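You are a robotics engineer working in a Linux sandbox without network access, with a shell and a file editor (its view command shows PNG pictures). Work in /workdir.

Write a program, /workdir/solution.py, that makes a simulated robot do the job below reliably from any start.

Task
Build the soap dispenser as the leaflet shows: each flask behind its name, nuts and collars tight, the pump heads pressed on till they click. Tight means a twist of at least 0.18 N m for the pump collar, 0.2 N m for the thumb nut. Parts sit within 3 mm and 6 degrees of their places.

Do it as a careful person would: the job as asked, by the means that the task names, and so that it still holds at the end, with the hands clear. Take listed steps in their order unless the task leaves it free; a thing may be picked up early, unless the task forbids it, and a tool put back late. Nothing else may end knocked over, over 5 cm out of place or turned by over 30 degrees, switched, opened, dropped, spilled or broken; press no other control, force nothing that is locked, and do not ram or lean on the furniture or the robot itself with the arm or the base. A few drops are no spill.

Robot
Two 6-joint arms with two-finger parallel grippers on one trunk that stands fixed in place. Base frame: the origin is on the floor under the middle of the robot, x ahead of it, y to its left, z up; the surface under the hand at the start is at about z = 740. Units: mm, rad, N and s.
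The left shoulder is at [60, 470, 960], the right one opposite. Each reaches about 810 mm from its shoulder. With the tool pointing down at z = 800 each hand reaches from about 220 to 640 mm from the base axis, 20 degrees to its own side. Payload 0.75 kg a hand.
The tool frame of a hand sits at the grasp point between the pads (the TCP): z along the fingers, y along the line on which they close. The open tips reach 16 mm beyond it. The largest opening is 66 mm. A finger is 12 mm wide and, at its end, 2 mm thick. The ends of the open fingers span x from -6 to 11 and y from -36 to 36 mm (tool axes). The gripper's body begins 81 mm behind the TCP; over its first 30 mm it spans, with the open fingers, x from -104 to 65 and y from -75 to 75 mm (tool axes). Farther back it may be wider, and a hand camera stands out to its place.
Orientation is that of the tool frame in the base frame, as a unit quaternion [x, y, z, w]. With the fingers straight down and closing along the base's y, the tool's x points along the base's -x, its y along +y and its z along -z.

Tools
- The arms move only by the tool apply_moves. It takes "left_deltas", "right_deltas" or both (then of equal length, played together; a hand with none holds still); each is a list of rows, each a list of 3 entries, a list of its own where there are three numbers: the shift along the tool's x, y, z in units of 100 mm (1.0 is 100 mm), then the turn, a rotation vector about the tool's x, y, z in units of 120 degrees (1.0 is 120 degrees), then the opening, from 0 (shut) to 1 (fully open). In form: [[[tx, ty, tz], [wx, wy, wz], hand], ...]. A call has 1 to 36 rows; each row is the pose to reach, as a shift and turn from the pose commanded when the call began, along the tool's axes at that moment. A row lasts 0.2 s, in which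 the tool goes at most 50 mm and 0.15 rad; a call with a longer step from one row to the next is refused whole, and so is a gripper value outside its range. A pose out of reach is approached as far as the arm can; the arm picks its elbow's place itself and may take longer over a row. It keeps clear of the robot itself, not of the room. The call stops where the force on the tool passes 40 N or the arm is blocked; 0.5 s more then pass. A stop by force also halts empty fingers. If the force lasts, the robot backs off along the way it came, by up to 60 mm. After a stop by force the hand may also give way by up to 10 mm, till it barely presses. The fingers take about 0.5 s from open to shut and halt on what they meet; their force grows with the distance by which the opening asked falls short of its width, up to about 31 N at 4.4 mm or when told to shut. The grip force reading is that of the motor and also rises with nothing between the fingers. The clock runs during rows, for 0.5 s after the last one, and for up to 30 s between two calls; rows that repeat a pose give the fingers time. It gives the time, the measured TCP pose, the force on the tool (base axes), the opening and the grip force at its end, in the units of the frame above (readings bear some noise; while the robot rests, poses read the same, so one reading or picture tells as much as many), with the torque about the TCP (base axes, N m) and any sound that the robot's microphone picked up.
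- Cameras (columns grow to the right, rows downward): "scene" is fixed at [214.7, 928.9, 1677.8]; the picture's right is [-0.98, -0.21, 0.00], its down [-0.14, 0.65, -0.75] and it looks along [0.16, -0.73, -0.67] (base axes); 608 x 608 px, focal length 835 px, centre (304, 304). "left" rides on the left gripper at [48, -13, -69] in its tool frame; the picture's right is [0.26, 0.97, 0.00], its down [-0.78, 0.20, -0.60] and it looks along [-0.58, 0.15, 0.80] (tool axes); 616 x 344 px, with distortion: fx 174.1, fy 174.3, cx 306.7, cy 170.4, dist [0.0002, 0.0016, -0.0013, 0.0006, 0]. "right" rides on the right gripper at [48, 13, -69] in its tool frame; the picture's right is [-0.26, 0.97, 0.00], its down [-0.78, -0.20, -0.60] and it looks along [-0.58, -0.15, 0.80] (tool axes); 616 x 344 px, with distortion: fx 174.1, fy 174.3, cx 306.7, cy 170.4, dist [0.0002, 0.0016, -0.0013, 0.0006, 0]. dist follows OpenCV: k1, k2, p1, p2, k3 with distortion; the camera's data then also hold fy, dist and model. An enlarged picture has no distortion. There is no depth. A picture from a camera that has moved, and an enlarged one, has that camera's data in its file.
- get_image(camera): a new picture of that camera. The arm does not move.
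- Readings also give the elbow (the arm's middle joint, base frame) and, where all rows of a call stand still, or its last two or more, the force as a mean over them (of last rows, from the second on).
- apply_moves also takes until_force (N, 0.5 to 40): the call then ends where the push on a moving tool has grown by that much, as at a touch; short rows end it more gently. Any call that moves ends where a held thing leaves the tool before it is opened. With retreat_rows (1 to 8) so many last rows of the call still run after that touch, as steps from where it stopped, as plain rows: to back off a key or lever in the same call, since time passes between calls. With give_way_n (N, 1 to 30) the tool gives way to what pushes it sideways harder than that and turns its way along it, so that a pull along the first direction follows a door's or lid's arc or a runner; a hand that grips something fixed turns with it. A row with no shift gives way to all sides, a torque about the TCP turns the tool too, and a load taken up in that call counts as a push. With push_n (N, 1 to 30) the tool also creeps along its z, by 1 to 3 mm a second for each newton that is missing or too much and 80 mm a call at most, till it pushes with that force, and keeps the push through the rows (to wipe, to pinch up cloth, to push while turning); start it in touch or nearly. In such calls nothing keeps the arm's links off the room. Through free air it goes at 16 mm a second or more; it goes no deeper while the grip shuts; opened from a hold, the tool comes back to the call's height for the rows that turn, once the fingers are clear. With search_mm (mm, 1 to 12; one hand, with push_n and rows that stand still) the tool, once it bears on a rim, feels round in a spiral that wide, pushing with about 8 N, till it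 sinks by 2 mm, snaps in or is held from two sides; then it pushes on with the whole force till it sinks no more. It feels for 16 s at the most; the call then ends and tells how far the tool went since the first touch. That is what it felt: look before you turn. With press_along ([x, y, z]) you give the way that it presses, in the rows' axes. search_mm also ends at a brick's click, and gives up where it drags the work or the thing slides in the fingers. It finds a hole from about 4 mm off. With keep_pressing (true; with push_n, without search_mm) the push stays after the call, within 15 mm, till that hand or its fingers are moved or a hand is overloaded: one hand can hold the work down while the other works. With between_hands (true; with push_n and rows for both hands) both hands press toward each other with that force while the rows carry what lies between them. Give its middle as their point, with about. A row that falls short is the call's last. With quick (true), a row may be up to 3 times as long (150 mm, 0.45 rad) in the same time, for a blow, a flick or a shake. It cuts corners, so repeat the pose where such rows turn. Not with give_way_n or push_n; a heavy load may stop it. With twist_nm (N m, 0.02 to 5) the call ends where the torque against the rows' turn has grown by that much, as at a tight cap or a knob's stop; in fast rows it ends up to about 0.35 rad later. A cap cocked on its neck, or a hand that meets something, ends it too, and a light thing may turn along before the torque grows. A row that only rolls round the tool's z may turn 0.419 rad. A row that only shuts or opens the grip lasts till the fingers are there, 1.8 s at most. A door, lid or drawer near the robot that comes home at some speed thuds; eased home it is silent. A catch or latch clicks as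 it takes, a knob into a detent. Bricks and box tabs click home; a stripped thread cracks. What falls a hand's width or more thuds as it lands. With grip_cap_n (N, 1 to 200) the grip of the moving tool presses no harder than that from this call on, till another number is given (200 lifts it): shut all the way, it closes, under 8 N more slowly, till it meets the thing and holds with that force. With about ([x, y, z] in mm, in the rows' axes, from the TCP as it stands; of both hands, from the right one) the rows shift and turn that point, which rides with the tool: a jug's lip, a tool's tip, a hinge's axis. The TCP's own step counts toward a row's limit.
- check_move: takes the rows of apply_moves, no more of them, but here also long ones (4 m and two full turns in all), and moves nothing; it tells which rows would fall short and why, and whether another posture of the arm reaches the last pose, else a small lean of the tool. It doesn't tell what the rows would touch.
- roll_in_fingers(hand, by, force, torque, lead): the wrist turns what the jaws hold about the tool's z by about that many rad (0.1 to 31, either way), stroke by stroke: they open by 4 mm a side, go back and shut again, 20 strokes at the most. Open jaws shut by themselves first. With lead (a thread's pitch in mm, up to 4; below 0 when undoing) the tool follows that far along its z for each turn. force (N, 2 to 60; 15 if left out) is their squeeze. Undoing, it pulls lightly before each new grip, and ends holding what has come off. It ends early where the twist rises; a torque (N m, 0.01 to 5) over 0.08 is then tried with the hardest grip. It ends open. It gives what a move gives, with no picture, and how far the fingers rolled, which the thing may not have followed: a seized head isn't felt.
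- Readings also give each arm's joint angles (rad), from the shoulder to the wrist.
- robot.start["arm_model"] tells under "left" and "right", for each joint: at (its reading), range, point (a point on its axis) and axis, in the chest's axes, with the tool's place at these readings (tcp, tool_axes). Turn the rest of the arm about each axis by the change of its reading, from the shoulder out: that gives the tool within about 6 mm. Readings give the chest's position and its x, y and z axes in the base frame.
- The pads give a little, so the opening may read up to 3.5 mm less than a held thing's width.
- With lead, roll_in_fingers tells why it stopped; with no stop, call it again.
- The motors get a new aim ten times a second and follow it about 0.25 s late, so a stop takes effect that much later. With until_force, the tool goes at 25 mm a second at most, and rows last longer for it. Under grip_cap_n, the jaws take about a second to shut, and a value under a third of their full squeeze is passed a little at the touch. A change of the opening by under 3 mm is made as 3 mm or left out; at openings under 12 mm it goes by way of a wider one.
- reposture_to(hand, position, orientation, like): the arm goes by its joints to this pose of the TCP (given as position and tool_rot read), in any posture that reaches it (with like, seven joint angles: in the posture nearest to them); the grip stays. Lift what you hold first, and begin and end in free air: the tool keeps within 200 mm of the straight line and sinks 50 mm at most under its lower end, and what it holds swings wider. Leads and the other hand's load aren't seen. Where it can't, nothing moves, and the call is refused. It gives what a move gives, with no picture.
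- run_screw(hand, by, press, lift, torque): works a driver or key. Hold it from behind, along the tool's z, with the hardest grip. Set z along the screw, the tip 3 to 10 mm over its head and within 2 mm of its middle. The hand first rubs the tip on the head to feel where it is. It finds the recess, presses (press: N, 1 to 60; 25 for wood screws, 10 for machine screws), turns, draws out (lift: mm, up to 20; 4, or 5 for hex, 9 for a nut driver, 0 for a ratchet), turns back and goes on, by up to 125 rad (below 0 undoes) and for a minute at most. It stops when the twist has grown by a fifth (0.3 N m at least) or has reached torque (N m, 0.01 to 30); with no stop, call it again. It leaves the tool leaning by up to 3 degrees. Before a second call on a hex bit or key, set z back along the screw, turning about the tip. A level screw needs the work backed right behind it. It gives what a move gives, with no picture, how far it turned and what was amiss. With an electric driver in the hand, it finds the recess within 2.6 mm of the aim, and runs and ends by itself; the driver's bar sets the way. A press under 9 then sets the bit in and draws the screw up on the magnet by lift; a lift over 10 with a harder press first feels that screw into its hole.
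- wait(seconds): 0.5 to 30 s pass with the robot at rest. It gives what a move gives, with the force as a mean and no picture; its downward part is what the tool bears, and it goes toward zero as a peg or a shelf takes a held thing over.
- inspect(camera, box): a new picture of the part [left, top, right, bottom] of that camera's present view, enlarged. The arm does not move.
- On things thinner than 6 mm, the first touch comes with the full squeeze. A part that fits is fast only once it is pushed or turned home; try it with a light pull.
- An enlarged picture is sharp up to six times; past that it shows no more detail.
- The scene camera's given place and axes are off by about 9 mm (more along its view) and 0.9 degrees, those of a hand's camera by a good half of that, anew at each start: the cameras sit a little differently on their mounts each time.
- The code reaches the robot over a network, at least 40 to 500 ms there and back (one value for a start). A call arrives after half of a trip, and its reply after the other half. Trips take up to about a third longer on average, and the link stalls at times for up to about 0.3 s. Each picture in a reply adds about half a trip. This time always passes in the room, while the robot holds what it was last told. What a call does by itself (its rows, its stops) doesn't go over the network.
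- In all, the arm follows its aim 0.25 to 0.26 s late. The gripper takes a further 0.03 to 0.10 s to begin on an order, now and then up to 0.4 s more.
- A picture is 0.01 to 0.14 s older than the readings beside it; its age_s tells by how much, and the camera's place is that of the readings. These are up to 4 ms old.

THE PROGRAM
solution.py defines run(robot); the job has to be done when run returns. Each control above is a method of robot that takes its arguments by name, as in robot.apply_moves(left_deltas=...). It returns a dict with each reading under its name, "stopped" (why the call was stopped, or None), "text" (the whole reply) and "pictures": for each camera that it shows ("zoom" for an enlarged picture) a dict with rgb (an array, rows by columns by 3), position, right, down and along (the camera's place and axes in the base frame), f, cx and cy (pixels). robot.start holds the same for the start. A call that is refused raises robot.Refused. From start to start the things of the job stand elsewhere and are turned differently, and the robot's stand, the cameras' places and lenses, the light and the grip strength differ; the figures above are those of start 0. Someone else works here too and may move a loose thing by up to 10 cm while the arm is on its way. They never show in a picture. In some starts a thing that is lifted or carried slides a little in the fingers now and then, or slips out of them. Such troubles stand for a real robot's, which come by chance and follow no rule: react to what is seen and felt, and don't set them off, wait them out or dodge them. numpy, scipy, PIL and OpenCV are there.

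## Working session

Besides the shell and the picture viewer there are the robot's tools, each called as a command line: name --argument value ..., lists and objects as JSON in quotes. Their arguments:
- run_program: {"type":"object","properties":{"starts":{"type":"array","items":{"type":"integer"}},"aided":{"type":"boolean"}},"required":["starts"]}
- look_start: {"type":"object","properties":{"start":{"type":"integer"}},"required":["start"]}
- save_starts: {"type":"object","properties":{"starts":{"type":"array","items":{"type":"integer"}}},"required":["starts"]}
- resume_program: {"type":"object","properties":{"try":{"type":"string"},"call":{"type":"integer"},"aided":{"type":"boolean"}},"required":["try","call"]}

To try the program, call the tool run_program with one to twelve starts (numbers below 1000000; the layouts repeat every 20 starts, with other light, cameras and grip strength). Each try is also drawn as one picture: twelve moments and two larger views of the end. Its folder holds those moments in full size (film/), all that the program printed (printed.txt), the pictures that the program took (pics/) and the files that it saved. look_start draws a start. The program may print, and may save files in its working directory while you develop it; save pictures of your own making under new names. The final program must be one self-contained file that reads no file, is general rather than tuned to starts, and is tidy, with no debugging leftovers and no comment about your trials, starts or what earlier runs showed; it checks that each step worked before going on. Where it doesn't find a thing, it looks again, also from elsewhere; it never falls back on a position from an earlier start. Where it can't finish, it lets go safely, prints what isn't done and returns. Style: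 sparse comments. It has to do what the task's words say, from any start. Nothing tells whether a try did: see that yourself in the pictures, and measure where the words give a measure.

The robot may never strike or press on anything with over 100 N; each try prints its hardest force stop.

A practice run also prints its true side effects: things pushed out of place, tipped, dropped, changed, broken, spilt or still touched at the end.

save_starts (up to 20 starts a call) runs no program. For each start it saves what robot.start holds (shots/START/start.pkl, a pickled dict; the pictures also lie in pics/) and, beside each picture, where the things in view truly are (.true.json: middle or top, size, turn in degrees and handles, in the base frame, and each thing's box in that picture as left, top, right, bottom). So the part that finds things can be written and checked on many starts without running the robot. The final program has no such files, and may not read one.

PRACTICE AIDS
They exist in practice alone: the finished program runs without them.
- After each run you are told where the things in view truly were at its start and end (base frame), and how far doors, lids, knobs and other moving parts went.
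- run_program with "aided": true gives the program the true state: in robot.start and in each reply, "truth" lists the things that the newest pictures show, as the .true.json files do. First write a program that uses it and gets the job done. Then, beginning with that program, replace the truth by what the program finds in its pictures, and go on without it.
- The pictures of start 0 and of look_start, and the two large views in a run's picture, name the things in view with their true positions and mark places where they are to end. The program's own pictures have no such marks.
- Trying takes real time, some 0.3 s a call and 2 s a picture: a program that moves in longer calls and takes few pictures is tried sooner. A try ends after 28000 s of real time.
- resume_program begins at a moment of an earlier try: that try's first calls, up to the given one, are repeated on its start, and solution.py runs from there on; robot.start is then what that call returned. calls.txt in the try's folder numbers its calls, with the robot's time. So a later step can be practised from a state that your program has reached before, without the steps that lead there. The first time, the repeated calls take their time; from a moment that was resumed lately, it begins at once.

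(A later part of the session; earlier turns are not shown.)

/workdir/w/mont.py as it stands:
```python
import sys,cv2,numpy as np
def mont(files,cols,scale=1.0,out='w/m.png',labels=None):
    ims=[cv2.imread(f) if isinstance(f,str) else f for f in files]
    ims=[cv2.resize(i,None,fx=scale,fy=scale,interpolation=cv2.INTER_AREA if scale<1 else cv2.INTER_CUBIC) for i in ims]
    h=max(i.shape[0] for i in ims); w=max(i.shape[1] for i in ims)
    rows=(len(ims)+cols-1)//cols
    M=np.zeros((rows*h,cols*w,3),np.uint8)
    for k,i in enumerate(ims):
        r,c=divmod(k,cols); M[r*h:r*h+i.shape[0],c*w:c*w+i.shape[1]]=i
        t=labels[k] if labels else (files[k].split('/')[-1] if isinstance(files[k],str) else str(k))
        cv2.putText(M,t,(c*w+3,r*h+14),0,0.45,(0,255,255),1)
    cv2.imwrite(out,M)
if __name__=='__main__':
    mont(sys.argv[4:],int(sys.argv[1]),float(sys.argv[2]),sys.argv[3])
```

View /workdir/w/m.png

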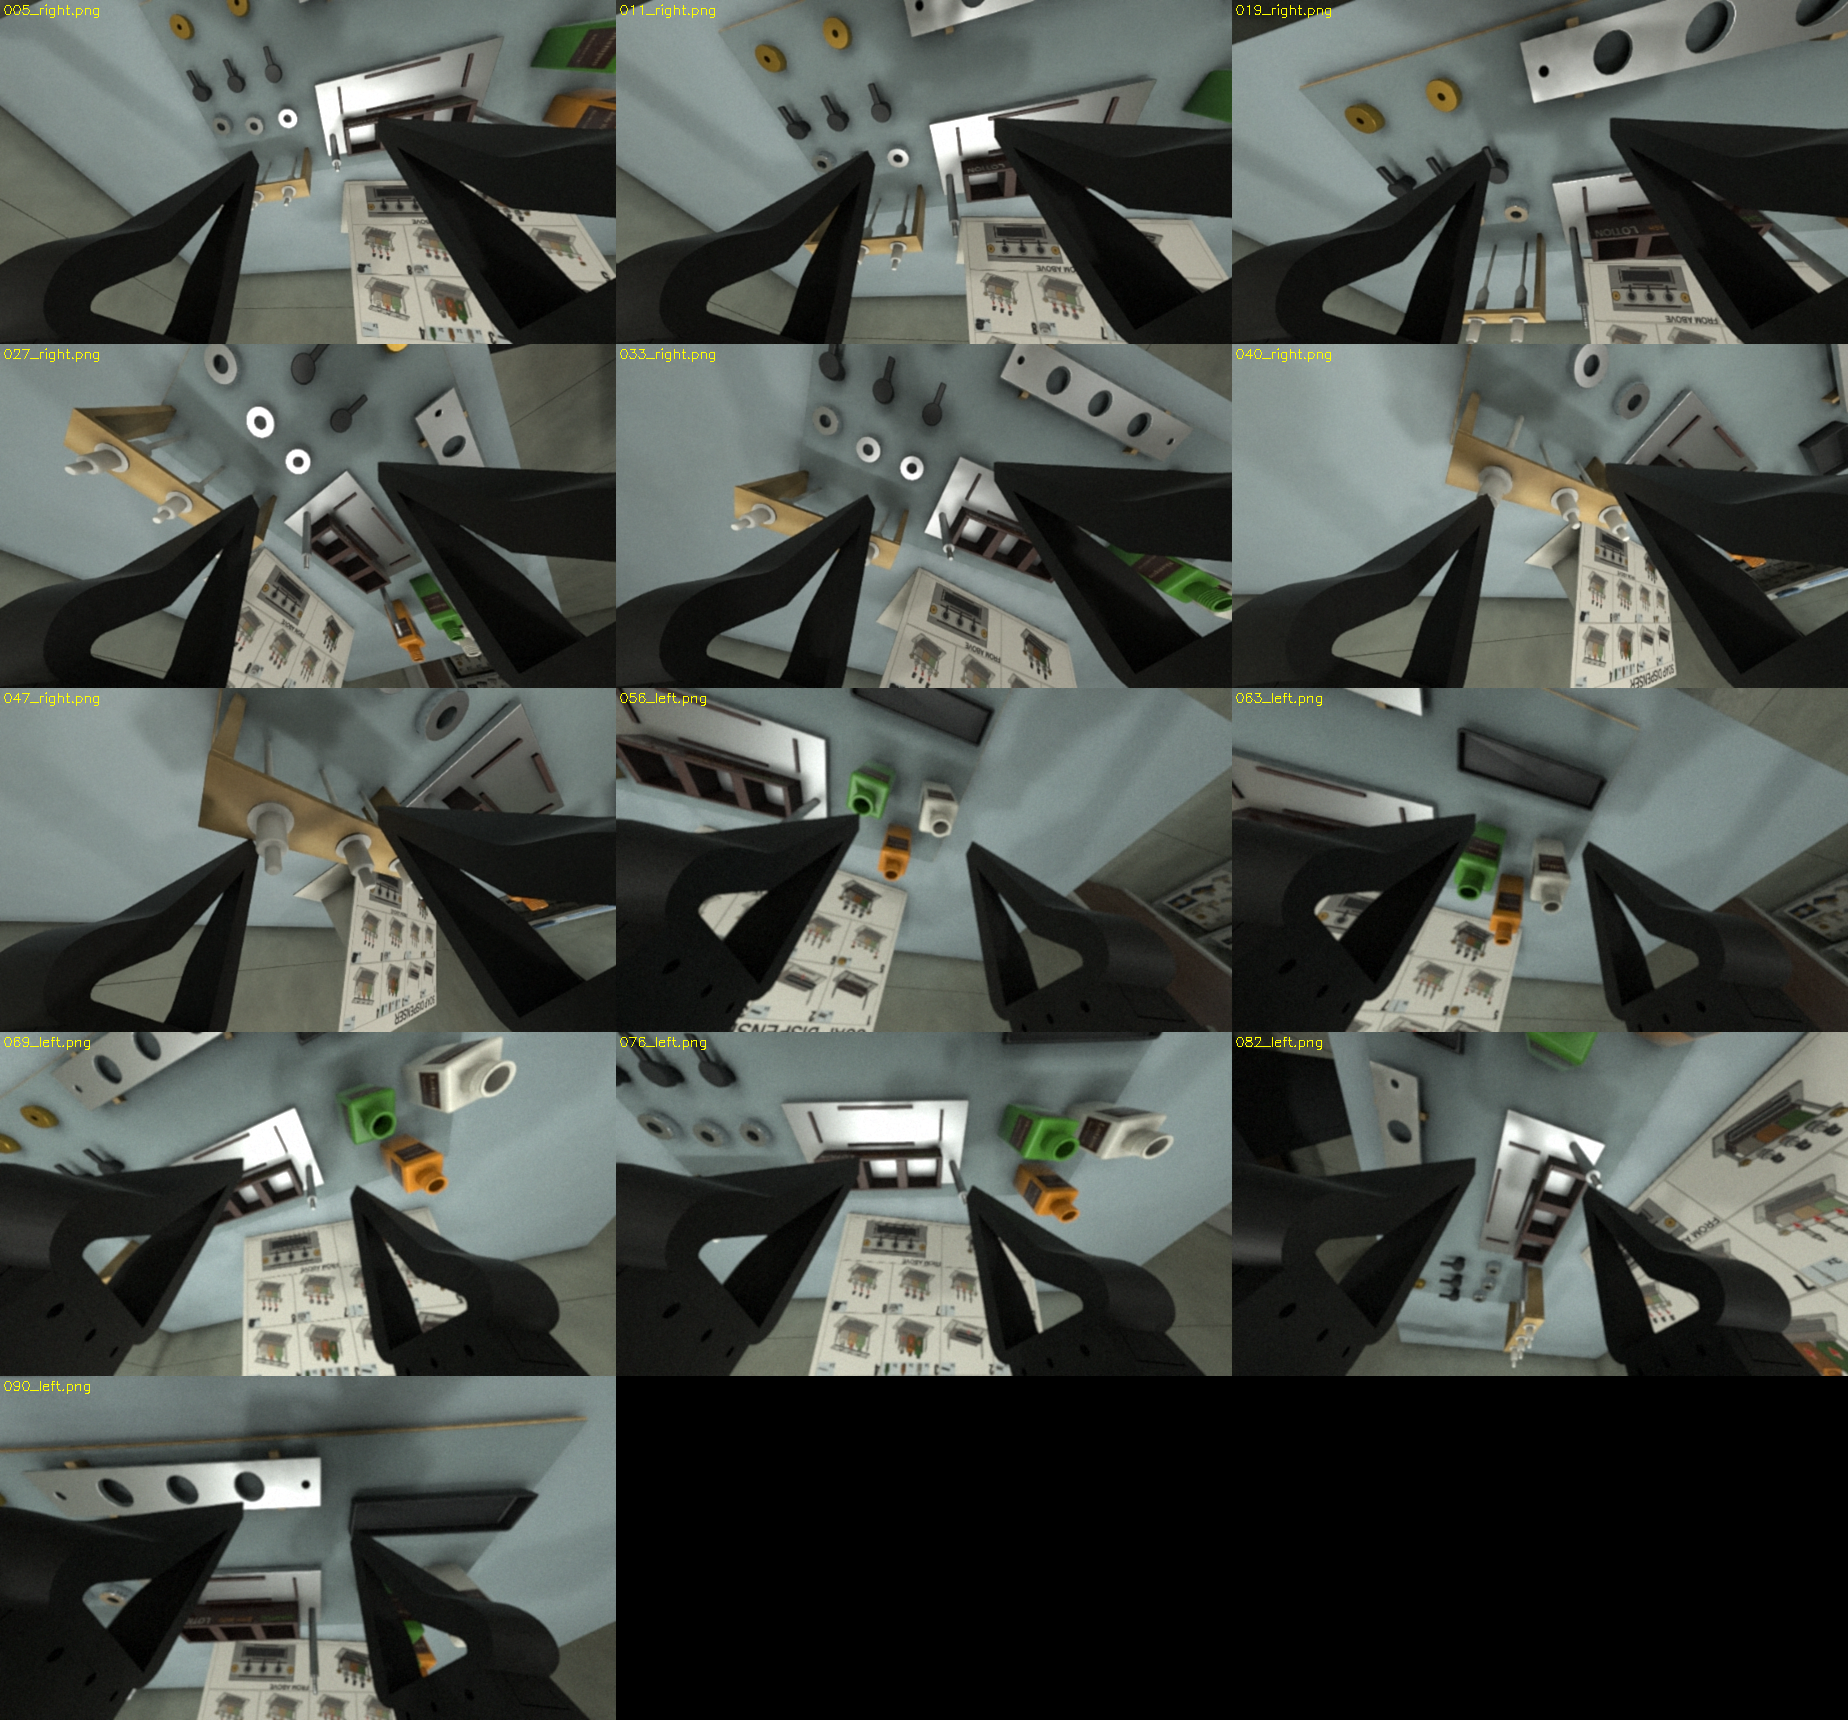

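```bash
cd /workdir
python3 - <<'E'
import pickle,numpy as np
from scipy.spatial.transform import Rotation as Rot
np.set_printoptions(precision=3,suppress=True,linewidth=200)
L=pickle.load(open('runs/004_start2/log.pkl','rb'))
S=pickle.load(open('shots/2/start.pkl','rb'))
def fk(m,q):
    T=np.eye(4)
    for i in range(7):
        a=np.array(m['axis'][i]);
        if not a.any(): continue
        a=a/np.linalg.norm(a);p=np.array(m['point'][i]);R=Rot.from_rotvec(a*(q[i]-m['at'][i])).as_matrix()
        A=np.eye(4);A[:3,:3]=R;A[:3,3]=p-R@p;T=T@A
    B=np.eye(4);B[:3,:3]=np.array(m['tool_axes']).T;B[:3,3]=m['tcp']
    return T@B
for s in ['left','right']:
    m=S['arm_model'][s]; print(s,'zero pose\n',fk(m,np.zeros(7)))
    P=np.array(m['point']);print(np.linalg.norm(P[3]-P[1]),np.linalg.norm(P[5]-P[3]),np.linalg.norm(P[5]-m['tcp']))
for e in L:
    if e['kind']=='move':
        s=e['side'];r=e['r'];T=fk(S['arm_model'][s],r[s+'_joint angles'])
        print(s,T[:3,3]+r['chest position']-r[s+'_position'],np.degrees(Rot.from_matrix(T[:3,:3].T@Rot.from_quat(r[s+'_tool_rot']).as_matrix()).as_rotvec()),r['chest position'],[ (k,v) for k,v in r.items() if k not in S and 'mean' not in k and 'allow' not in k][:2])
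E
```

```text
left zero pose
 [[  1.      0.001  -0.001 119.536]
 [ -0.001   1.     -0.    469.984]
 [  0.001  -0.      1.    799.76 ]
 [  0.      0.      0.      1.   ]]
305.8557830089207 300.00048333294393 199.7549749067592
right zero pose
 [[   1.      -0.001   -0.001  119.488]
 [   0.001    1.      -0.    -470.012]
 [   0.001   -0.       1.     799.793]
 [   0.       0.       0.       1.   ]]
305.8647740423863 300.0293652294722 199.742984858042
left [-0.398 -0.115 -0.191] [ 0.009  0.017 -0.045] [-0.1, -0.0, 959.9] []
right [-0.239 -0.298 -0.175] [-0.011 -0.089 -0.043] [-0.1, -0.0, 959.9] []
right [-0.105  0.211  0.274] [ 0.033  0.157 -0.013] [-0.1, -0.0, 959.9] [('right hand out of reach, approached as far as the arm can', 'row 4 (row 4: the arm is stretched; short by 22.0 mm and 0.0 rad)')]
right [0.118 0.469 0.091] [ 0.106  0.103 -0.001] [-0.1, -0.0, 959.9] []
right [-0.308  0.126 -0.351] [-0.046  0.007  0.061] [-0.1, -0.0, 959.9] []
right [-0.545  0.1   -0.194] [0.017 0.078 0.105] [-0.1, -0.0, 959.9] []
right [-0.338  0.231 -0.204] [0.047 0.018 0.127] [-0.1, -0.0, 959.9] []
right [ 0.375 -0.004 -0.008] [-0.041 -0.001 -0.034] [-0.1, -0.0, 959.9] []
right [-0.246 -0.1   -0.141] [-0.066 -0.018 -0.127] [-0.1, -0.0, 959.9] [('right hand out of reach, approached as far as the arm can', 'row 4 (row 4: the arm is stretched; short by 4.0 mm and 0.035 rad)')]
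right [-1.023  0.374  0.163] [ 0.023  0.047 -0.069] [-1.1, 0.3, 959.9] []
right [-0.12   0.42  -0.488] [-0.016 -0.041  0.033] [-0.1, 0.3, 960.1] [('stops so far', 1), ('stopped in row 3 (right hand)', 'the arm was blocked (hand on something outside); the commanded pose is now the measured one')]
right [0.248 0.213 0.481] [-0.102  0.056 -0.017] [-0.0, 0.1, 960.1] [('stops so far', '2, the hardest at 51 N'), ('stopped in row 4 (right hand)', 'the force on the tool passed its limit at 51 N (the readings are from after the stop); the commanded pose is now the measured one')]
right [ 0.116 -0.341 -0.251] [0.088 0.054 0.048] [-0.0, 0.1, 960.1] [('stops so far', '2, the hardest at 51 N')]
right [ 0.037  0.113 -0.196] [ 0.023 -0.077 -0.005] [-0.0, 0.1, 960.1] [('stops so far', '2, the hardest at 51 N')]
left [-0.13  -0.359  0.117] [ 0.041 -0.098 -0.037] [-0.0, 0.1, 960.1] [('stops so far', '2, the hardest at 51 N')]
left [-0.138  0.113 -0.313] [0.051 0.058 0.054] [-0.0, 0.1, 960.1] [('stops so far', '2, the hardest at 51 N')]
left [-0.414  0.     0.391] [-0.064  0.025 -0.031] [-0.0, 0.1, 960.1] [('stops so far', '2, the hardest at 51 N')]
left [ 0.264 -0.048 -0.09 ] [0.058 0.076 0.007] [-0.0, 0.1, 960.1] [('left hand out of reach, approached as far as the arm can', 'row 3 (row 3: the arm is stretched; short by 12.0 mm and 0.052 rad)'), ('stops so far', '2, the hardest at 51 N')]
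left [0.073 0.604 0.282] [ 0.017 -0.053  0.078] [-0.0, 0.1, 960.1] [('stops so far', '2, the hardest at 51 N')]
left [-0.188  0.022  0.336] [ 0.028  0.027 -0.006] [-0.0, 0.1, 960.1] [('stops so far', '2, the hardest at 51 N')]
left [-0.289  0.054 -0.184] [ 0.08  -0.062 -0.061] [-0.0, 0.1, 960.1] [('stops so far', '2, the hardest at 51 N')]
```

```bash
cd /workdir; ls runs/004_start2/pics/*zoom.png | tr '\n' ' ' | sed 's/runs.004_start2.pics.//g'; d=runs/004_start2/pics; python3 w/mont.py 3 1.0 w/m.png $d/006_zoom.png $d/012_zoom.png $d/020_zoom.png $d/021_zoom.png $d/022_zoom.png $d/029_zoom.png $d/042_zoom.png $d/049_zoom.png $d/057_zoom.png $d/065_zoom.png $d/073_zoom.png $d/077_zoom.png $d/078_zoom.png $d/084_zoom.png $d/091_zoom.png
```

```text
006_zoom.png 007_zoom.png 008_zoom.png 009_zoom.png 012_zoom.png 013_zoom.png 014_zoom.png 015_zoom.png 020_zoom.png 021_zoom.png 022_zoom.png 023_zoom.png 028_zoom.png 029_zoom.png 030_zoom.png 031_zoom.png 034_zoom.png 035_zoom.png 036_zoom.png 037_zoom.png 041_zoom.png 042_zoom.png 043_zoom.png 044_zoom.png 048_zoom.png 049_zoom.png 050_zoom.png 051_zoom.png 057_zoom.png 058_zoom.png 059_zoom.png 060_zoom.png 064_zoom.png 065_zoom.png 066_zoom.png 067_zoom.png 070_zoom.png 071_zoom.png 072_zoom.png 073_zoom.png 077_zoom.png 078_zoom.png 079_zoom.png 080_zoom.png 083_zoom.png 084_zoom.png 085_zoom.png 086_zoom.png 091_zoom.png 092_zoom.png 093_zoom.png 094_zoom.png 
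```

View /workdir/w/m.png

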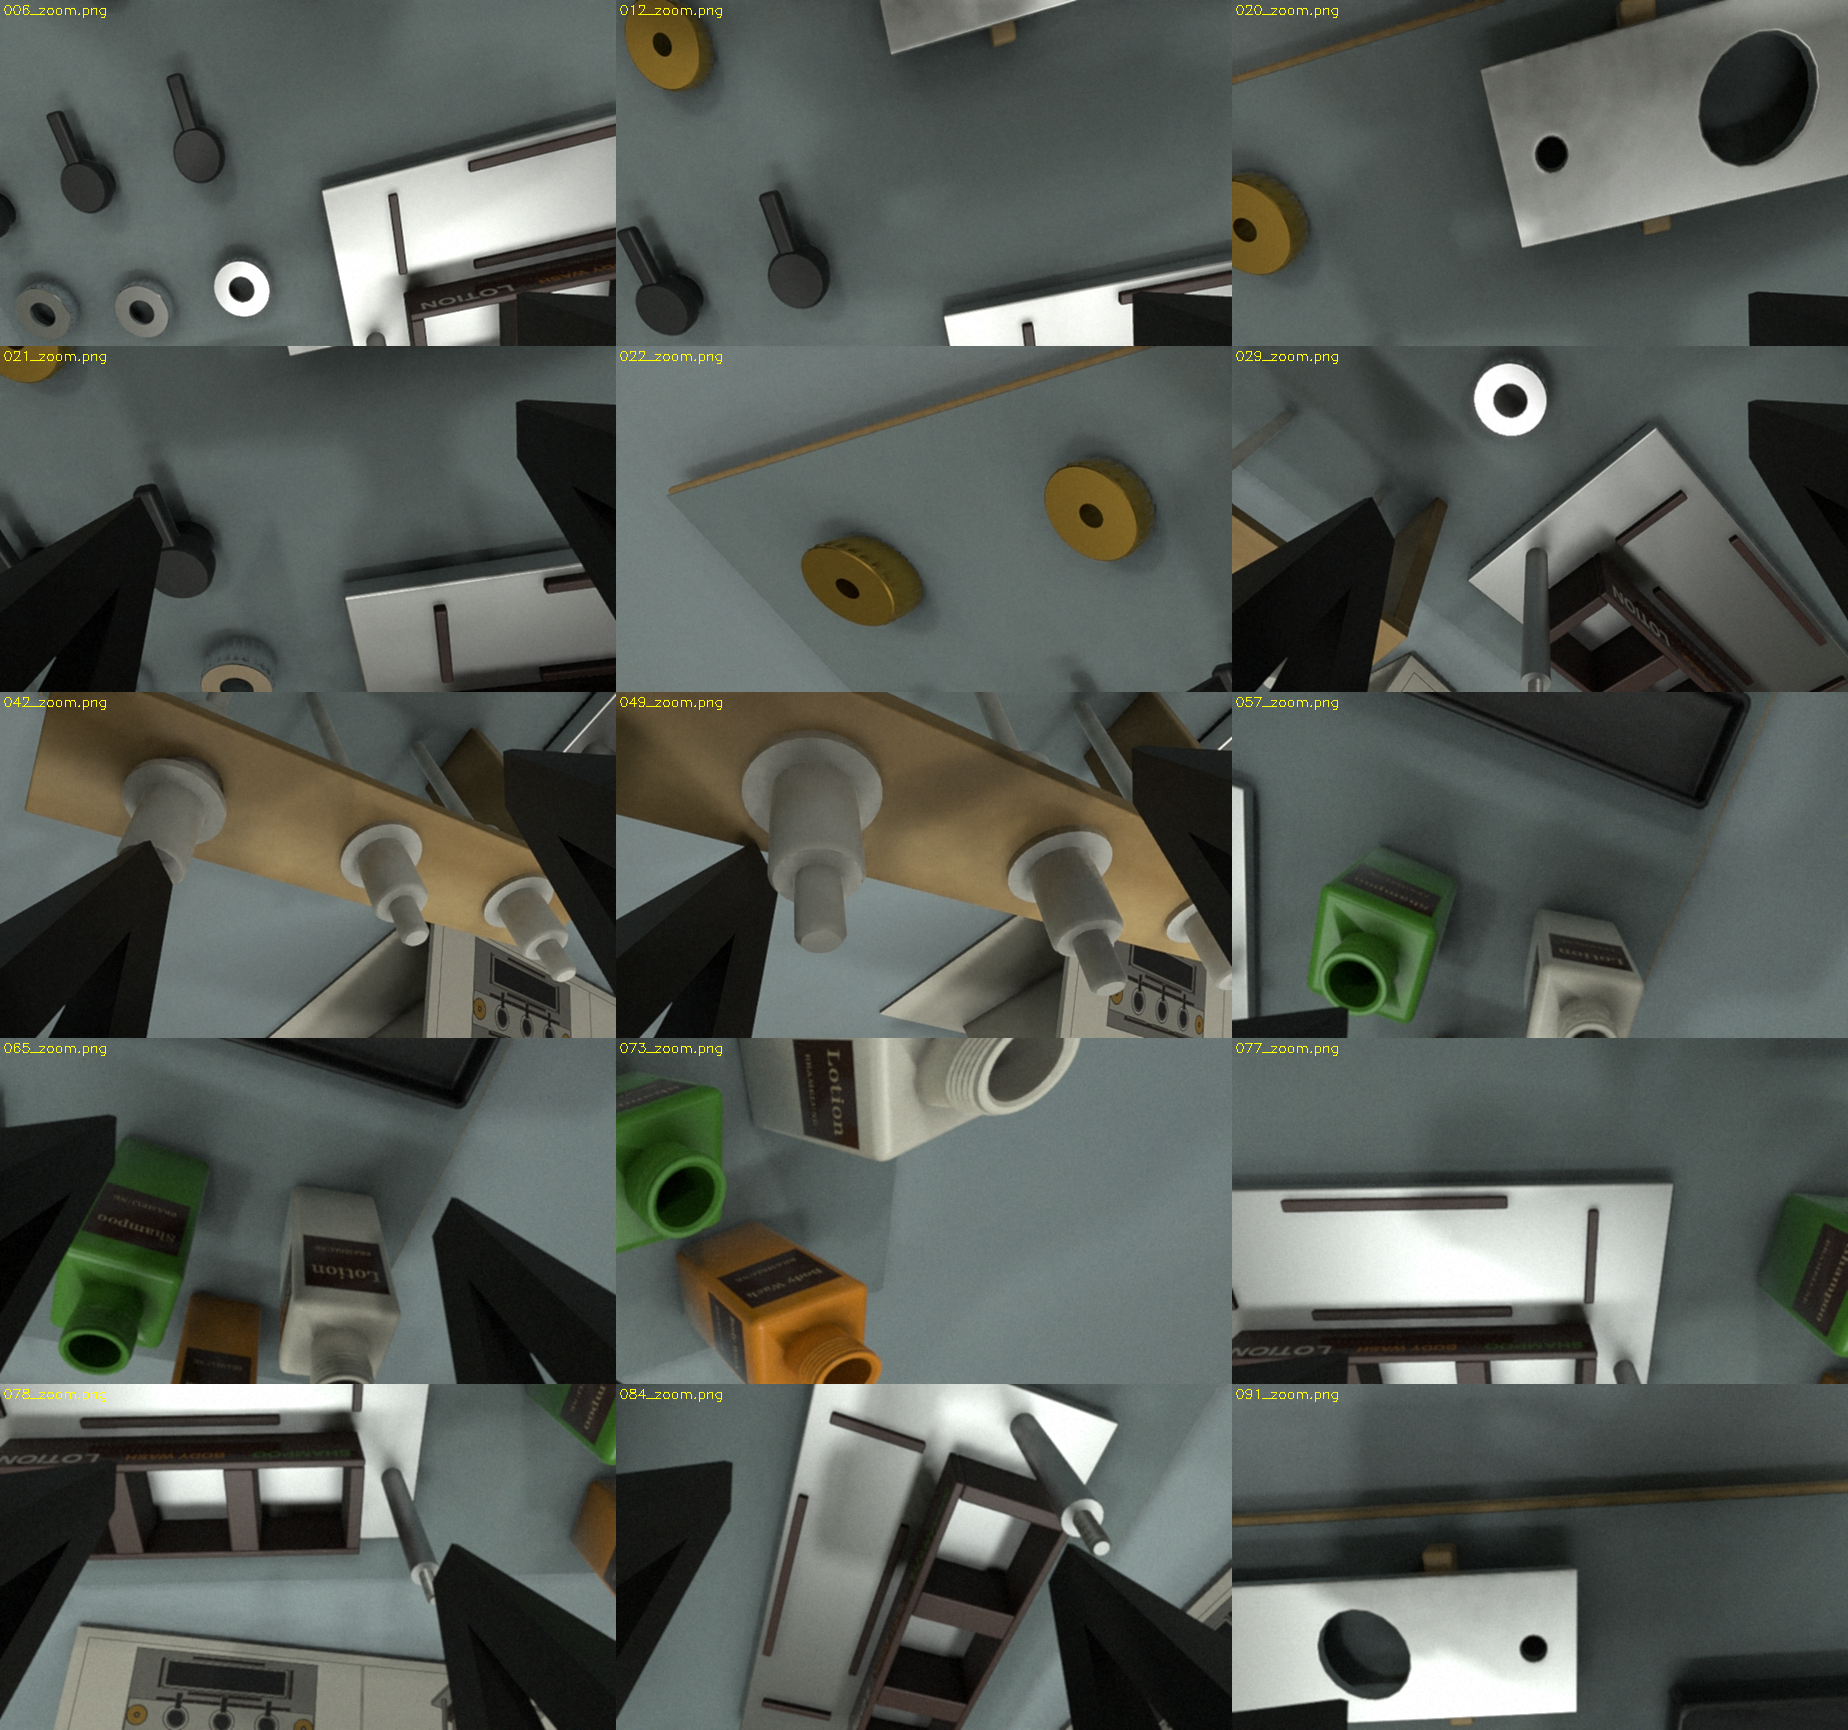

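```bash
cd /workdir; python3 - <<'E'
import json,numpy as np
np.set_printoptions(precision=1,suppress=True,linewidth=200)
def cam(n,off):
    c=json.load(open(f'runs/002_start2/pics/{n}.json'));c['off']=off;return c
def ray(c,u,v):
    u-=c['off'][0];v-=c['off'][1]
    return np.array(c['right'])*(u-c['cx'])/c['f']+np.array(c['down'])*(v-c['cy'])/c['f']+np.array(c['along'])
def bp(c,u,v,z):
    d=ray(c,u,v);p=np.array(c['position']);return p+d*(z-p[2])/d[2]
def zat(c,u,v,xy):
    d=ray(c,u,v);p=np.array(c['position']);t=np.dot(xy[:2]-p[:2],d[:2])/np.dot(d[:2],d[:2]);return p+d*t
c=cam('009_zoom',(1216,1216))
Y=np.array([bp(c,*p,769) for p in [(1253,1323),(1343,1262),(1799,1684),(1706,1762)]]);print('yoke',Y,Y.mean(0),np.linalg.norm(Y[0]-Y[3]),np.linalg.norm(Y[0]-Y[1]))
ey=(Y[0]+Y[1]-Y[2]-Y[3]);ey/=np.linalg.norm(ey);ex=np.cross(ey,[0,0,1]);print(np.degrees(np.arctan2(ex[1],ex[0])))
O=Y.mean(0);O[2]=0
B=lambda p:np.array([ex,ey,[0,0,1]])@(p-O)
print('holes',[B(bp(c,*p,769)) for p in [(1319,1309),(1404,1390),(1511,1492),(1626,1601),(1727,1696)]])
print('blocks',[B(bp(c,*p,764)) for p in [(1300,1390),(1312,1400),(1414,1315),(1425,1325),(1611,1692),(1624,1704),(1729,1604),(1741,1615)]])
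c=cam('006_zoom',(1216,608))
print('plate',[B(bp(c,*p,760)) for p in [(1231,885),(1591,1190),(1783,1035),(1421,764)]])
pb=bp(c,1705,1063,760);print('post',B(pb),B(zat(c,1725,937,pb)),B(zat(c,1731,905,pb)))
cb=bp(c,1636,1064,760);ct=zat(c,1645,1020,cb);print('cradle',B(cb),B(ct))
print([B(bp(c,*p,ct[2])) for p in [(1371,808),(1449,759),(1708,962),(1645,1020)]])
print('pocket',[B(bp(c,*p,ct[2])) for p in [(1388,808),(1449,772),(1512,820),(1450,861),(1470,877),(1533,836),(1603,888),(1541,932),(1560,947),(1622,903),(1697,960),(1636,1003)]])
print('rails',[B(bp(c,*p,764)) for p in [(1291,907),(1355,867),(1338,957),(1484,1077),(1550,1123),(1614,1075),(1412,905),(1559,1019)]])
c=cam('008_zoom',(608,1216))
print('rack',[B(bp(c,*p,860)) for p in [(678,1343),(745,1287),(1192,1592),(1129,1657)]])
print('stem',[B(bp(c,*p,887)) for p in [(802,1302)]]); s=bp(c,802,1302,887); print(B(zat(c,797,1327,s)),B(zat(c,786,1363,s)),B(zat(c,733,1547,s)),B(zat(c,765,1425,s)))
c=cam('000_scene',(0,0))
print('board',[B(bp(c,*p,752)) for p in [(122,278),(416,560),(560,415)]])
print('leaflet',[B(bp(c,*p,740)) for p in [(457,305),(527,265)]])
print(O)
E
```

```text
yoke [[ 330.2  138.1  769. ]
 [ 371.4  136.9  769. ]
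 [ 361.  -103.7  769. ]
 [ 319.6 -102.3  769. ]] [345.6  17.3 769. ] 240.65436382032695 41.20088746919436
-2.509638196599143
holes [array([  0.8, 109.1, 769. ]), array([  0.6,  59.7, 769. ]), array([  0.4,   0.8, 769. ]), array([  0.4, -58.5, 769. ]), array([   0.5, -107.6,  769. ])]
blocks [array([-24.5,  88. , 764. ]), array([-24. ,  81.6, 764. ]), array([ 26.4,  87.1, 764. ]), array([ 26.5,  80.7, 764. ]), array([-24.2, -78.8, 764. ]), array([-24.1, -85. , 764. ]), array([ 26.8, -80.3, 764. ]), array([ 26.9, -86.1, 764. ])]
plate [array([118., 125., 760.]), array([ 117.5, -120.1,  760. ]), array([ 246.4, -121.4,  760. ]), array([245.8, 122.5, 760. ])]
post [ 207.3 -107.6  760. ] [ 206.1 -105.9  848.8] [ 206.1 -105.8  869.6]
cradle [183.4 -86.4 760. ] [183.9 -87.1 792.9]
[array([183.3,  93.6, 792.9]), array([235.2,  92.1, 792.9]), array([230.4, -83.8, 792.9]), array([183.9, -87.1, 792.9])]
pocket [array([189.5,  87.9, 792.9]), array([228.8,  85.5, 792.9]), array([228.4,  41. , 792.9]), array([187.2,  42. , 792.9]), array([187. ,  28.1, 792.9]), array([228.2,  26.5, 792.9]), array([228.4, -19.7, 792.9]), array([187. , -19. , 792.9]), array([186.9, -31.3, 792.9]), array([228. , -32.3, 792.9]), array([227.6, -79.6, 792.9]), array([188.2, -77.7, 792.9])]
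rails [array([128. ,  91.2, 764. ]), array([168.9,  89.6, 764. ]), array([123.5,  52.1, 764. ]), array([124.4, -46.2, 764. ]), array([128. , -84.5, 764. ]), array([168.8, -85.7, 764. ]), array([172.4,  52.1, 764. ]), array([173.9, -46. , 764. ])]
rack [array([ 217.8, -159.5,  860. ]), array([ 252.9, -159.3,  860. ]), array([ 255.2, -326.1,  860. ]), array([ 221.3, -326.3,  860. ])]
stem [array([ 238.9, -186.4,  887. ])]
[ 239.2 -187.2  875.1] [ 239.3 -187.3  856.9] [ 239.9 -188.8  755.2] [ 239.1 -186.9  824. ]
board [array([-37., 322., 752.]), array([ -28. , -334.3,  752. ]), array([ 281.3, -340.6,  752. ])]
leaflet [array([ 348.4, -103.1,  740. ]), array([ 515. , -128.6,  740. ])]
[345.6  17.3   0. ]
```

```bash
cd /workdir; cat > w/mot1.py <<'E'
import numpy as np, time, os, json, pickle
from scipy.spatial.transform import Rotation as Rot
np.set_printoptions(precision=3,suppress=True,linewidth=200)
DOWN=Rot.from_quat([0,1,0,0]).as_matrix()
def pose(p,R=np.eye(3)):
    T=np.eye(4);T[:3,:3]=R;T[:3,3]=p;return T
def rv(v): return Rot.from_rotvec(v).as_matrix()
Rz=lambda a:rv([0,0,a]); Ry=lambda a:rv([0,a,0])
def aim(p,az,tilt): return pose(p,Rz(np.radians(az))@Ry(-np.radians(tilt))@DOWN)
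L1,OFF,L2,L3=300.,59.55,300.,199.75
SG={'left':-1,'right':1}
def shoulder(side): return np.array([60.,-470.*SG[side],960.])
def fk(side,q):
    s=SG[side];R=Rz(s*q[0])@Ry(q[1]);p=shoulder(side)+R@[OFF,0,L1];R=R@Ry(q[2]);p=p+R@[0,0,L2]
    R=R@Rz(s*q[3])@Ry(q[4])@Rz(s*q[5]);return pose(p+R@[0,0,L3],R)
def ik(side,T):
    s=SG[side];w=T[:3,3]-L3*T[:3,2]-shoulder(side);az=np.arctan2(w[1],w[0]);d=np.linalg.norm(w);U=np.hypot(L1,OFF);b=np.arctan2(OFF,L1)
    c=(d*d-U*U-L2*L2)/(2*U*L2)
    if c>0.97: return None
    e=np.arccos(c);q2=np.arctan2(np.hypot(w[0],w[1]),w[2])-np.arctan2(L2*np.sin(e),U+L2*np.cos(e))-b;q3=e+b
    M=(Rz(az)@Ry(q2+q3)).T@T[:3,:3]
    return np.array([s*az,q2,q3,s*np.arctan2(M[1,2],M[0,2]),np.arccos(M[2,2]),s*np.arctan2(M[2,1],-M[2,0])])
LOG=[]
class Arm:
    def __init__(s,robot,side):
        s.robot=robot;s.side=side;s.take(robot.start);s.cmd=s.T.copy();s.grip=1.0
    def take(s,r):
        s.r=r;s.T=pose(r[s.side+'_position'],Rot.from_quat(r[s.side+'_tool_rot']).as_matrix());s.q=np.delete(r[s.side+'_joint angles'],2)
    def play(s,poses,**kw):
        for i in range(0,len(poses),36):
            rows=[]
            for P in poses[i:i+36]:
                D=np.linalg.inv(s.cmd)@P
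                rows.append([(D[:3,3]/100).tolist(),(Rot.from_matrix(D[:3,:3]).as_rotvec()/np.radians(120)).tolist(),s.grip])
            r=s.robot.apply_moves(**{s.side+'_deltas':rows},**kw)
            s.cmd=P.copy();s.take(r)
            LOG.append(dict(kind='move',side=s.side,cmd=s.cmd.copy(),qc=ik(s.side,s.cmd),q=s.q,r={k:v for k,v in r.items() if k!='pictures'}))
            if r['stopped'] or 'out of reach' in r['text']: print(r['text']); dump(); raise SystemExit
        return r
    def jmove(s,T,hold=1):
        q0=ik(s.side,s.cmd);q1=ik(s.side,T)
        if q1 is None: print('no ik',s.side,T[:3,3]); return False
        for n in range(1,100):
            P=[fk(s.side,q0+(q1-q0)*k/n) for k in range(n+1)]
            if all(np.linalg.norm(a[:3,3]-b[:3,3])<45 and Rot.from_matrix(a[:3,:3].T@b[:3,:3]).magnitude()<.14 for a,b in zip(P,P[1:])): break
        s.play(P[1:]+[T]*hold); return True
    def shot(s,box=(0,0,616,344),cam=None,tag=''):
        cam=cam or s.side
        r=s.robot.inspect(camera=cam,box=[int(b) for b in box])
        p=list(r['pictures'].values())[0]
        LOG.append(dict(kind='pic',side=s.side,cam=cam,box=box,cmd=s.cmd.copy(),T=s.T.copy(),q=s.q.copy(),qc=ik(s.side,s.cmd),pic=p,width=s.r[s.side+'_grip_width'],tag=tag,truth=r.get('truth')))
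        return p
def proj(p,X):
    d=X-p['position'];return np.array([d@p['right'],d@p['down']])/(d@p['along'])*p['f']+[p['cx'],p['cy']]
def dump():
    pickle.dump(LOG,open('log.pkl','wb'))
def board(robot):
    t=robot.start['truth'];y=[a for a in t if a['name']=='locking yoke'][0]
    R=Rz(np.radians(y['yaw']+90));return pose(np.array(y['centre'])*[1,1,0]+R@[212,0,0],R)
E
cat w/mot1.py > solution.py; cat >> solution.py <<'E'
def run(robot):
    B=board(robot);W=lambda *p:(B@np.r_[p,1])[:3]
    L=Arm(robot,'left');R=Arm(robot,'right')
    sc=robot.start['pictures']['scene']
    def scene(A,X,h,tag):
        u,v=proj(sc,X);u=np.clip(u,h,608-h);v=np.clip(v,h,608-h);A.shot([u-h,v-h,u+h,v+h],'scene',tag)
    def view(A,T,X=None,h=100,tag=''):
        if not A.jmove(T): return
        p=A.shot(tag=tag)
        for x in X:
            u,v=proj(p,x);g=h*344/616;u=np.clip(u,h,616-h);v=np.clip(v,g,344-g);A.shot([u-h,v-g,u+h,v+g],tag=tag)
    L.jmove(aim([330,480,1050],0,0));R.jmove(aim([330,-480,1050],0,0))
    for X in [W(-25,0,790),W(-212,0,765),W(30,-245,830),W(-130,-245,760),W(-30,270,800),W(-160,240,760)]: scene(L,X,85*sc['f']/620,'scene')
    for A,s in ((R,1),(L,-1)):
        for p,az,t in [((-30,-60*s,960),45*s,35),((-20,-30*s,920),20*s,45),((-10,-60*s,910),60*s,40),((-60,-110*s,930),10*s,25),((-70,-40*s,960),70*s,25),((-150,-80*s,960),30*s,0),((-100,-160*s,960),80*s,10)]:
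            view(A,aim(W(*p),az,t),[W(-40,-60,770),W(-40,60,770),W(0,-110*s,840)],110,'base')
        if A is R:
            view(A,aim(W(-30,-245,960),0,20),[W(-55,-245,760),W(30,-245,850)],100,'parts')
            view(A,aim(W(-5,-245,915),0,40),[W(30,-245,860),W(30,-245,790)],80,'rack')
            view(A,aim(W(-150,-245,900),0,10),[W(-130,-245,760),W(-212,-200,760)],100,'parts')
            view(A,aim(W(-135,-245,815),10,30),[W(-135,-245,763),W(-55,-245,760),W(30,-245,820)],60,'parts')
            view(A,aim(W(-135,-245,815),70,30),[W(-135,-245,763),W(-135,-182,763)],60,'parts')
            view(A,aim(W(-212,-200,805),20,30),[W(-212,-200,758)],60,'parts')
            view(A,aim(W(-212,-60,850),30,15),[W(-212,-90,768),W(-212,0,768)],100,'yoke')
        else:
            view(A,aim(W(-60,260,960),0,15),[W(-60,200,840),W(-60,290,840)],100,'flask')
            view(A,aim(W(-100,200,910),0,35),[W(-65,200,850),W(-65,200,790)],80,'flask')
            view(A,aim(W(-160,240,900),-40,0),[W(-160,240,760)],130,'tray')
            view(A,aim(W(-180,240,830),0,0),[W(-160,190,760),W(-160,290,760)],110,'tray')
        A.jmove(aim(W(-200,-200*s,950),30*s,0))
        for az,t in [(0,0),(90*s,0),(-60*s,0),(45*s,45)]:
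            A.jmove(aim(W(-200,-200*s,950),az,t)); scene(A,A.T[:3,3]-70*A.T[:3,2],95*sc['f']/620,'grip')
        A.jmove(aim([520,-560*s,850],0,0)) if A.jmove(aim([420,-560*s,1000],0,0)) else 0
        for g in [1,.66,.33,0]:
            A.grip=g;A.play([A.cmd]*3);A.shot(tag='fing');A.shot([205,100,411,215],tag='fing');print(A.r[A.side+'_grip_width'],A.r[A.side+'_grasp_force'])
        A.grip=1;A.jmove(aim([330,-480*s,1050],0,0))
    dump()
E
```

```text
(no output)
```

run_program --starts '[2,5,10]' --aided true

```text
start 2: the program ran to its end; ended at 147 s after 169 calls; force stops 0; side effects: none; picture: runs/005_start2/film.png
truly, at the start (base frame, mm): shampoo flask middle [496.0, 226.0, 809.0], turned -97.0 degrees; pump insert middle [574.0, -168.0, 821.0], turned -92.0 degrees; body wash flask middle [588.0, 272.0, 809.0], turned -91.0 degrees; pump insert middle [572.0, -223.0, 821.0], turned -92.0 degrees; lotion flask middle [500.0, 316.0, 809.0], turned -85.0 degrees; pump insert middle [569.0, -278.0, 821.0], turned -92.0 degrees; locking yoke middle [342.0, 33.0, 766.0], turned -92.0 degrees; drip tray middle [393.0, 271.0, 761.0], turned -92.0 degrees; pump collar middle [490.0, -154.0, 760.0], turned -92.0 degrees; pump head middle [409.0, -150.0, 763.0], turned -92.0 degrees; pump collar middle [487.0, -217.0, 760.0], turned -92.0 degrees; pump head middle [406.0, -213.0, 763.0], turned -92.0 degrees; pump collar middle [472.0, -276.0, 760.0], turned -13.0 degrees; pump head middle [403.0, -276.0, 763.0], turned -92.0 degrees; thumb nut middle [334.0, -167.0, 758.0], turned -92.0 degrees; thumb nut middle [333.0, -256.0, 758.0], turned 45.0 degrees
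truly, at the end (base frame, mm): shampoo flask middle [496.0, 226.0, 809.0], turned -97.0 degrees; pump insert middle [574.0, -168.0, 821.0], turned -92.0 degrees; body wash flask middle [588.0, 272.0, 809.0], turned -91.0 degrees; pump insert middle [572.0, -223.0, 821.0], turned -92.0 degrees; lotion flask middle [500.0, 316.0, 809.0], turned -85.0 degrees; pump insert middle [569.0, -278.0, 821.0], turned -92.0 degrees; locking yoke middle [342.0, 33.0, 766.0], turned -92.0 degrees; drip tray middle [393.0, 271.0, 761.0], turned -92.0 degrees; pump collar middle [490.0, -154.0, 760.0], turned -92.0 degrees; pump head middle [409.0, -150.0, 763.0], turned -92.0 degrees; pump collar middle [487.0, -217.0, 760.0], turned -92.0 degrees; pump head middle [406.0, -213.0, 763.0], turned -92.0 degrees; pump collar middle [472.0, -276.0, 760.0], turned -13.0 degrees; pump head middle [403.0, -276.0, 763.0], turned -92.0 degrees; thumb nut middle [334.0, -167.0, 758.0], turned -92.0 degrees; thumb nut middle [333.0, -256.0, 758.0], turned 45.0 degrees
66.1 0.0
44.1 0.0
22.0 0.0
0.0 25.8
66.1 0.1
44.1 0.0
22.0 0.0
0.0 25.9

start 5: the program ran to its end; ended at 184 s after 169 calls; force stops 0; side effects: none; picture: runs/005_start5/film.png
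truly, at the start (base frame, mm): shampoo flask middle [526.0, 183.0, 809.0], turned -100.0 degrees; pump insert middle [590.0, -213.0, 821.0], turned -95.0 degrees; body wash flask middle [620.0, 226.0, 809.0], turned -94.0 degrees; pump insert middle [585.0, -268.0, 821.0], turned -95.0 degrees; lotion flask middle [549.0, 282.0, 809.0], turned -118.0 degrees; pump insert middle [581.0, -323.0, 821.0], turned -95.0 degrees; locking yoke middle [366.0, -5.0, 766.0], turned -95.0 degrees; drip tray middle [425.0, 231.0, 761.0], turned -95.0 degrees; pump collar middle [506.0, -197.0, 760.0], turned -95.0 degrees; pump head middle [425.0, -190.0, 763.0], turned -95.0 degrees; pump collar middle [501.0, -259.0, 760.0], turned -95.0 degrees; pump head middle [420.0, -253.0, 763.0], turned -95.0 degrees; pump collar middle [496.0, -322.0, 760.0], turned -95.0 degrees; pump head middle [415.0, -316.0, 763.0], turned -95.0 degrees; thumb nut middle [369.0, -195.0, 758.0], turned 92.0 degrees; thumb nut middle [355.0, -271.0, 758.0], turned -99.0 degrees
truly, at the end (base frame, mm): shampoo flask middle [526.0, 183.0, 809.0], turned -100.0 degrees; pump insert middle [590.0, -213.0, 821.0], turned -95.0 degrees; body wash flask middle [620.0, 226.0, 809.0], turned -94.0 degrees; pump insert middle [585.0, -268.0, 821.0], turned -95.0 degrees; lotion flask middle [549.0, 282.0, 809.0], turned -118.0 degrees; pump insert middle [581.0, -323.0, 821.0], turned -95.0 degrees; locking yoke middle [366.0, -5.0, 766.0], turned -95.0 degrees; drip tray middle [425.0, 231.0, 761.0], turned -95.0 degrees; pump collar middle [506.0, -197.0, 760.0], turned -95.0 degrees; pump head middle [425.0, -190.0, 763.0], turned -95.0 degrees; pump collar middle [501.0, -259.0, 760.0], turned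 -95.0 degrees; pump head middle [420.0, -253.0, 763.0], turned -95.0 degrees; pump collar middle [496.0, -322.0, 760.0], turned -95.0 degrees; pump head middle [415.0, -316.0, 763.0], turned -95.0 degrees; thumb nut middle [369.0, -195.0, 758.0], turned 92.0 degrees; thumb nut middle [355.0, -271.0, 758.0], turned -99.0 degrees
65.9 0.0
43.9 0.1
22.0 0.1
0.0 26.2
65.9 0.1
43.9 0.1
22.0 0.1
0.0 26.1

start 10: the program ran to its end; ended at 168 s after 169 calls; force stops 0; side effects: none; picture: runs/005_start10/film.png
truly, at the start (base frame, mm): shampoo flask middle [471.0, 259.0, 809.0], turned -95.0 degrees; pump insert middle [563.0, -132.0, 821.0], turned -90.0 degrees; body wash flask middle [561.0, 308.0, 809.0], turned -89.0 degrees; pump insert middle [563.0, -187.0, 821.0], turned -90.0 degrees; lotion flask middle [472.0, 349.0, 809.0], turned -83.0 degrees; pump insert middle [563.0, -242.0, 821.0], turned -90.0 degrees; locking yoke middle [325.0, 60.0, 766.0], turned -90.0 degrees; drip tray middle [366.0, 299.0, 761.0], turned -90.0 degrees; pump collar middle [478.0, -122.0, 760.0], turned -90.0 degrees; pump head middle [398.0, -121.0, 763.0], turned -90.0 degrees; pump collar middle [495.0, -194.0, 760.0], turned 50.0 degrees; pump head middle [397.0, -184.0, 763.0], turned -90.0 degrees; pump collar middle [487.0, -258.0, 760.0], turned -73.0 degrees; pump head middle [397.0, -247.0, 763.0], turned -90.0 degrees; thumb nut middle [323.0, -140.0, 758.0], turned -90.0 degrees; thumb nut middle [335.0, -206.0, 758.0], turned -119.0 degrees
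truly, at the end (base frame, mm): shampoo flask middle [471.0, 259.0, 809.0], turned -95.0 degrees; pump insert middle [563.0, -132.0, 821.0], turned -90.0 degrees; body wash flask middle [561.0, 308.0, 809.0], turned -89.0 degrees; pump insert middle [563.0, -187.0, 821.0], turned -90.0 degrees; lotion flask middle [472.0, 349.0, 809.0], turned -83.0 degrees; pump insert middle [563.0, -242.0, 821.0], turned -90.0 degrees; locking yoke middle [325.0, 60.0, 766.0], turned -90.0 degrees; drip tray middle [366.0, 299.0, 761.0], turned -90.0 degrees; pump collar middle [478.0, -122.0, 760.0], turned -90.0 degrees; pump head middle [398.0, -121.0, 763.0], turned -90.0 degrees; pump collar middle [495.0, -194.0, 760.0], turned 50.0 degrees; pump head middle [397.0, -184.0, 763.0], turned -90.0 degrees; pump collar middle [487.0, -258.0, 760.0], turned -73.0 degrees; pump head middle [397.0, -247.0, 763.0], turned -90.0 degrees; thumb nut middle [323.0, -140.0, 758.0], turned -90.0 degrees; thumb nut middle [335.0, -206.0, 758.0], turned -119.0 degrees
66.0 0.0
44.0 0.1
22.0 0.1
0.0 26.4
66.0 0.1
44.0 0.0
22.0 0.1
0.0 26.2
```

```bash
cd /workdir; ls -l --time-style=full-iso runs/*/log.pkl
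```

```text
-rw-r--r-- 1 agent agent 41612312 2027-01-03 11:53:55.172512984 +0000 runs/004_start2/log.pkl
-rw-r--r-- 1 agent agent 82642146 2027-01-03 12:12:00.304564861 +0000 runs/005_start10/log.pkl
-rw-r--r-- 1 agent agent 82642335 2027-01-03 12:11:38.968563841 +0000 runs/005_start2/log.pkl
-rw-r--r-- 1 agent agent 82642221 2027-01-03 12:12:12.852565460 +0000 runs/005_start5/log.pkl
```

```bash
cd /workdir; df -h . | tail -1; python3 - <<'E'
import sys,pickle; sys.path.insert(0,'w')
from mont import mont
ims=[];lab=[]
for s in (2,5,10):
    L=[e for e in pickle.load(open(f'runs/005_start{s}/log.pkl','rb')) if e['kind']=='pic']
    for i,e in enumerate(L):
        if e['tag']=='grip' and ((s==2 and e['side']=='left') or (s==10 and e['side']=='right') or (s==5 and e['side']=='right')):
            ims.append((255*(e['pic']['rgb'][:,:,::-1]/255.)**0.6).astype('uint8'));lab.append(f"{s}:{i}{e['side']}")
mont(ims,4,0.75,'w/m.png',lab)
L=[e for e in pickle.load(open(f'runs/005_start10/log.pkl','rb')) if e['kind']=='pic']
I=[i for i,e in enumerate(L) if e['tag'] in('parts','rack','flask','tray','yoke') and e['box'][2]-e['box'][0]<600]
mont([L[i]['pic']['rgb'][:,:,::-1].copy() for i in I],3,1,'w/m2.png',[str(i) for i in I])
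E
```

```text
/dev/vda        252G  1.9G   80G   3% /
```

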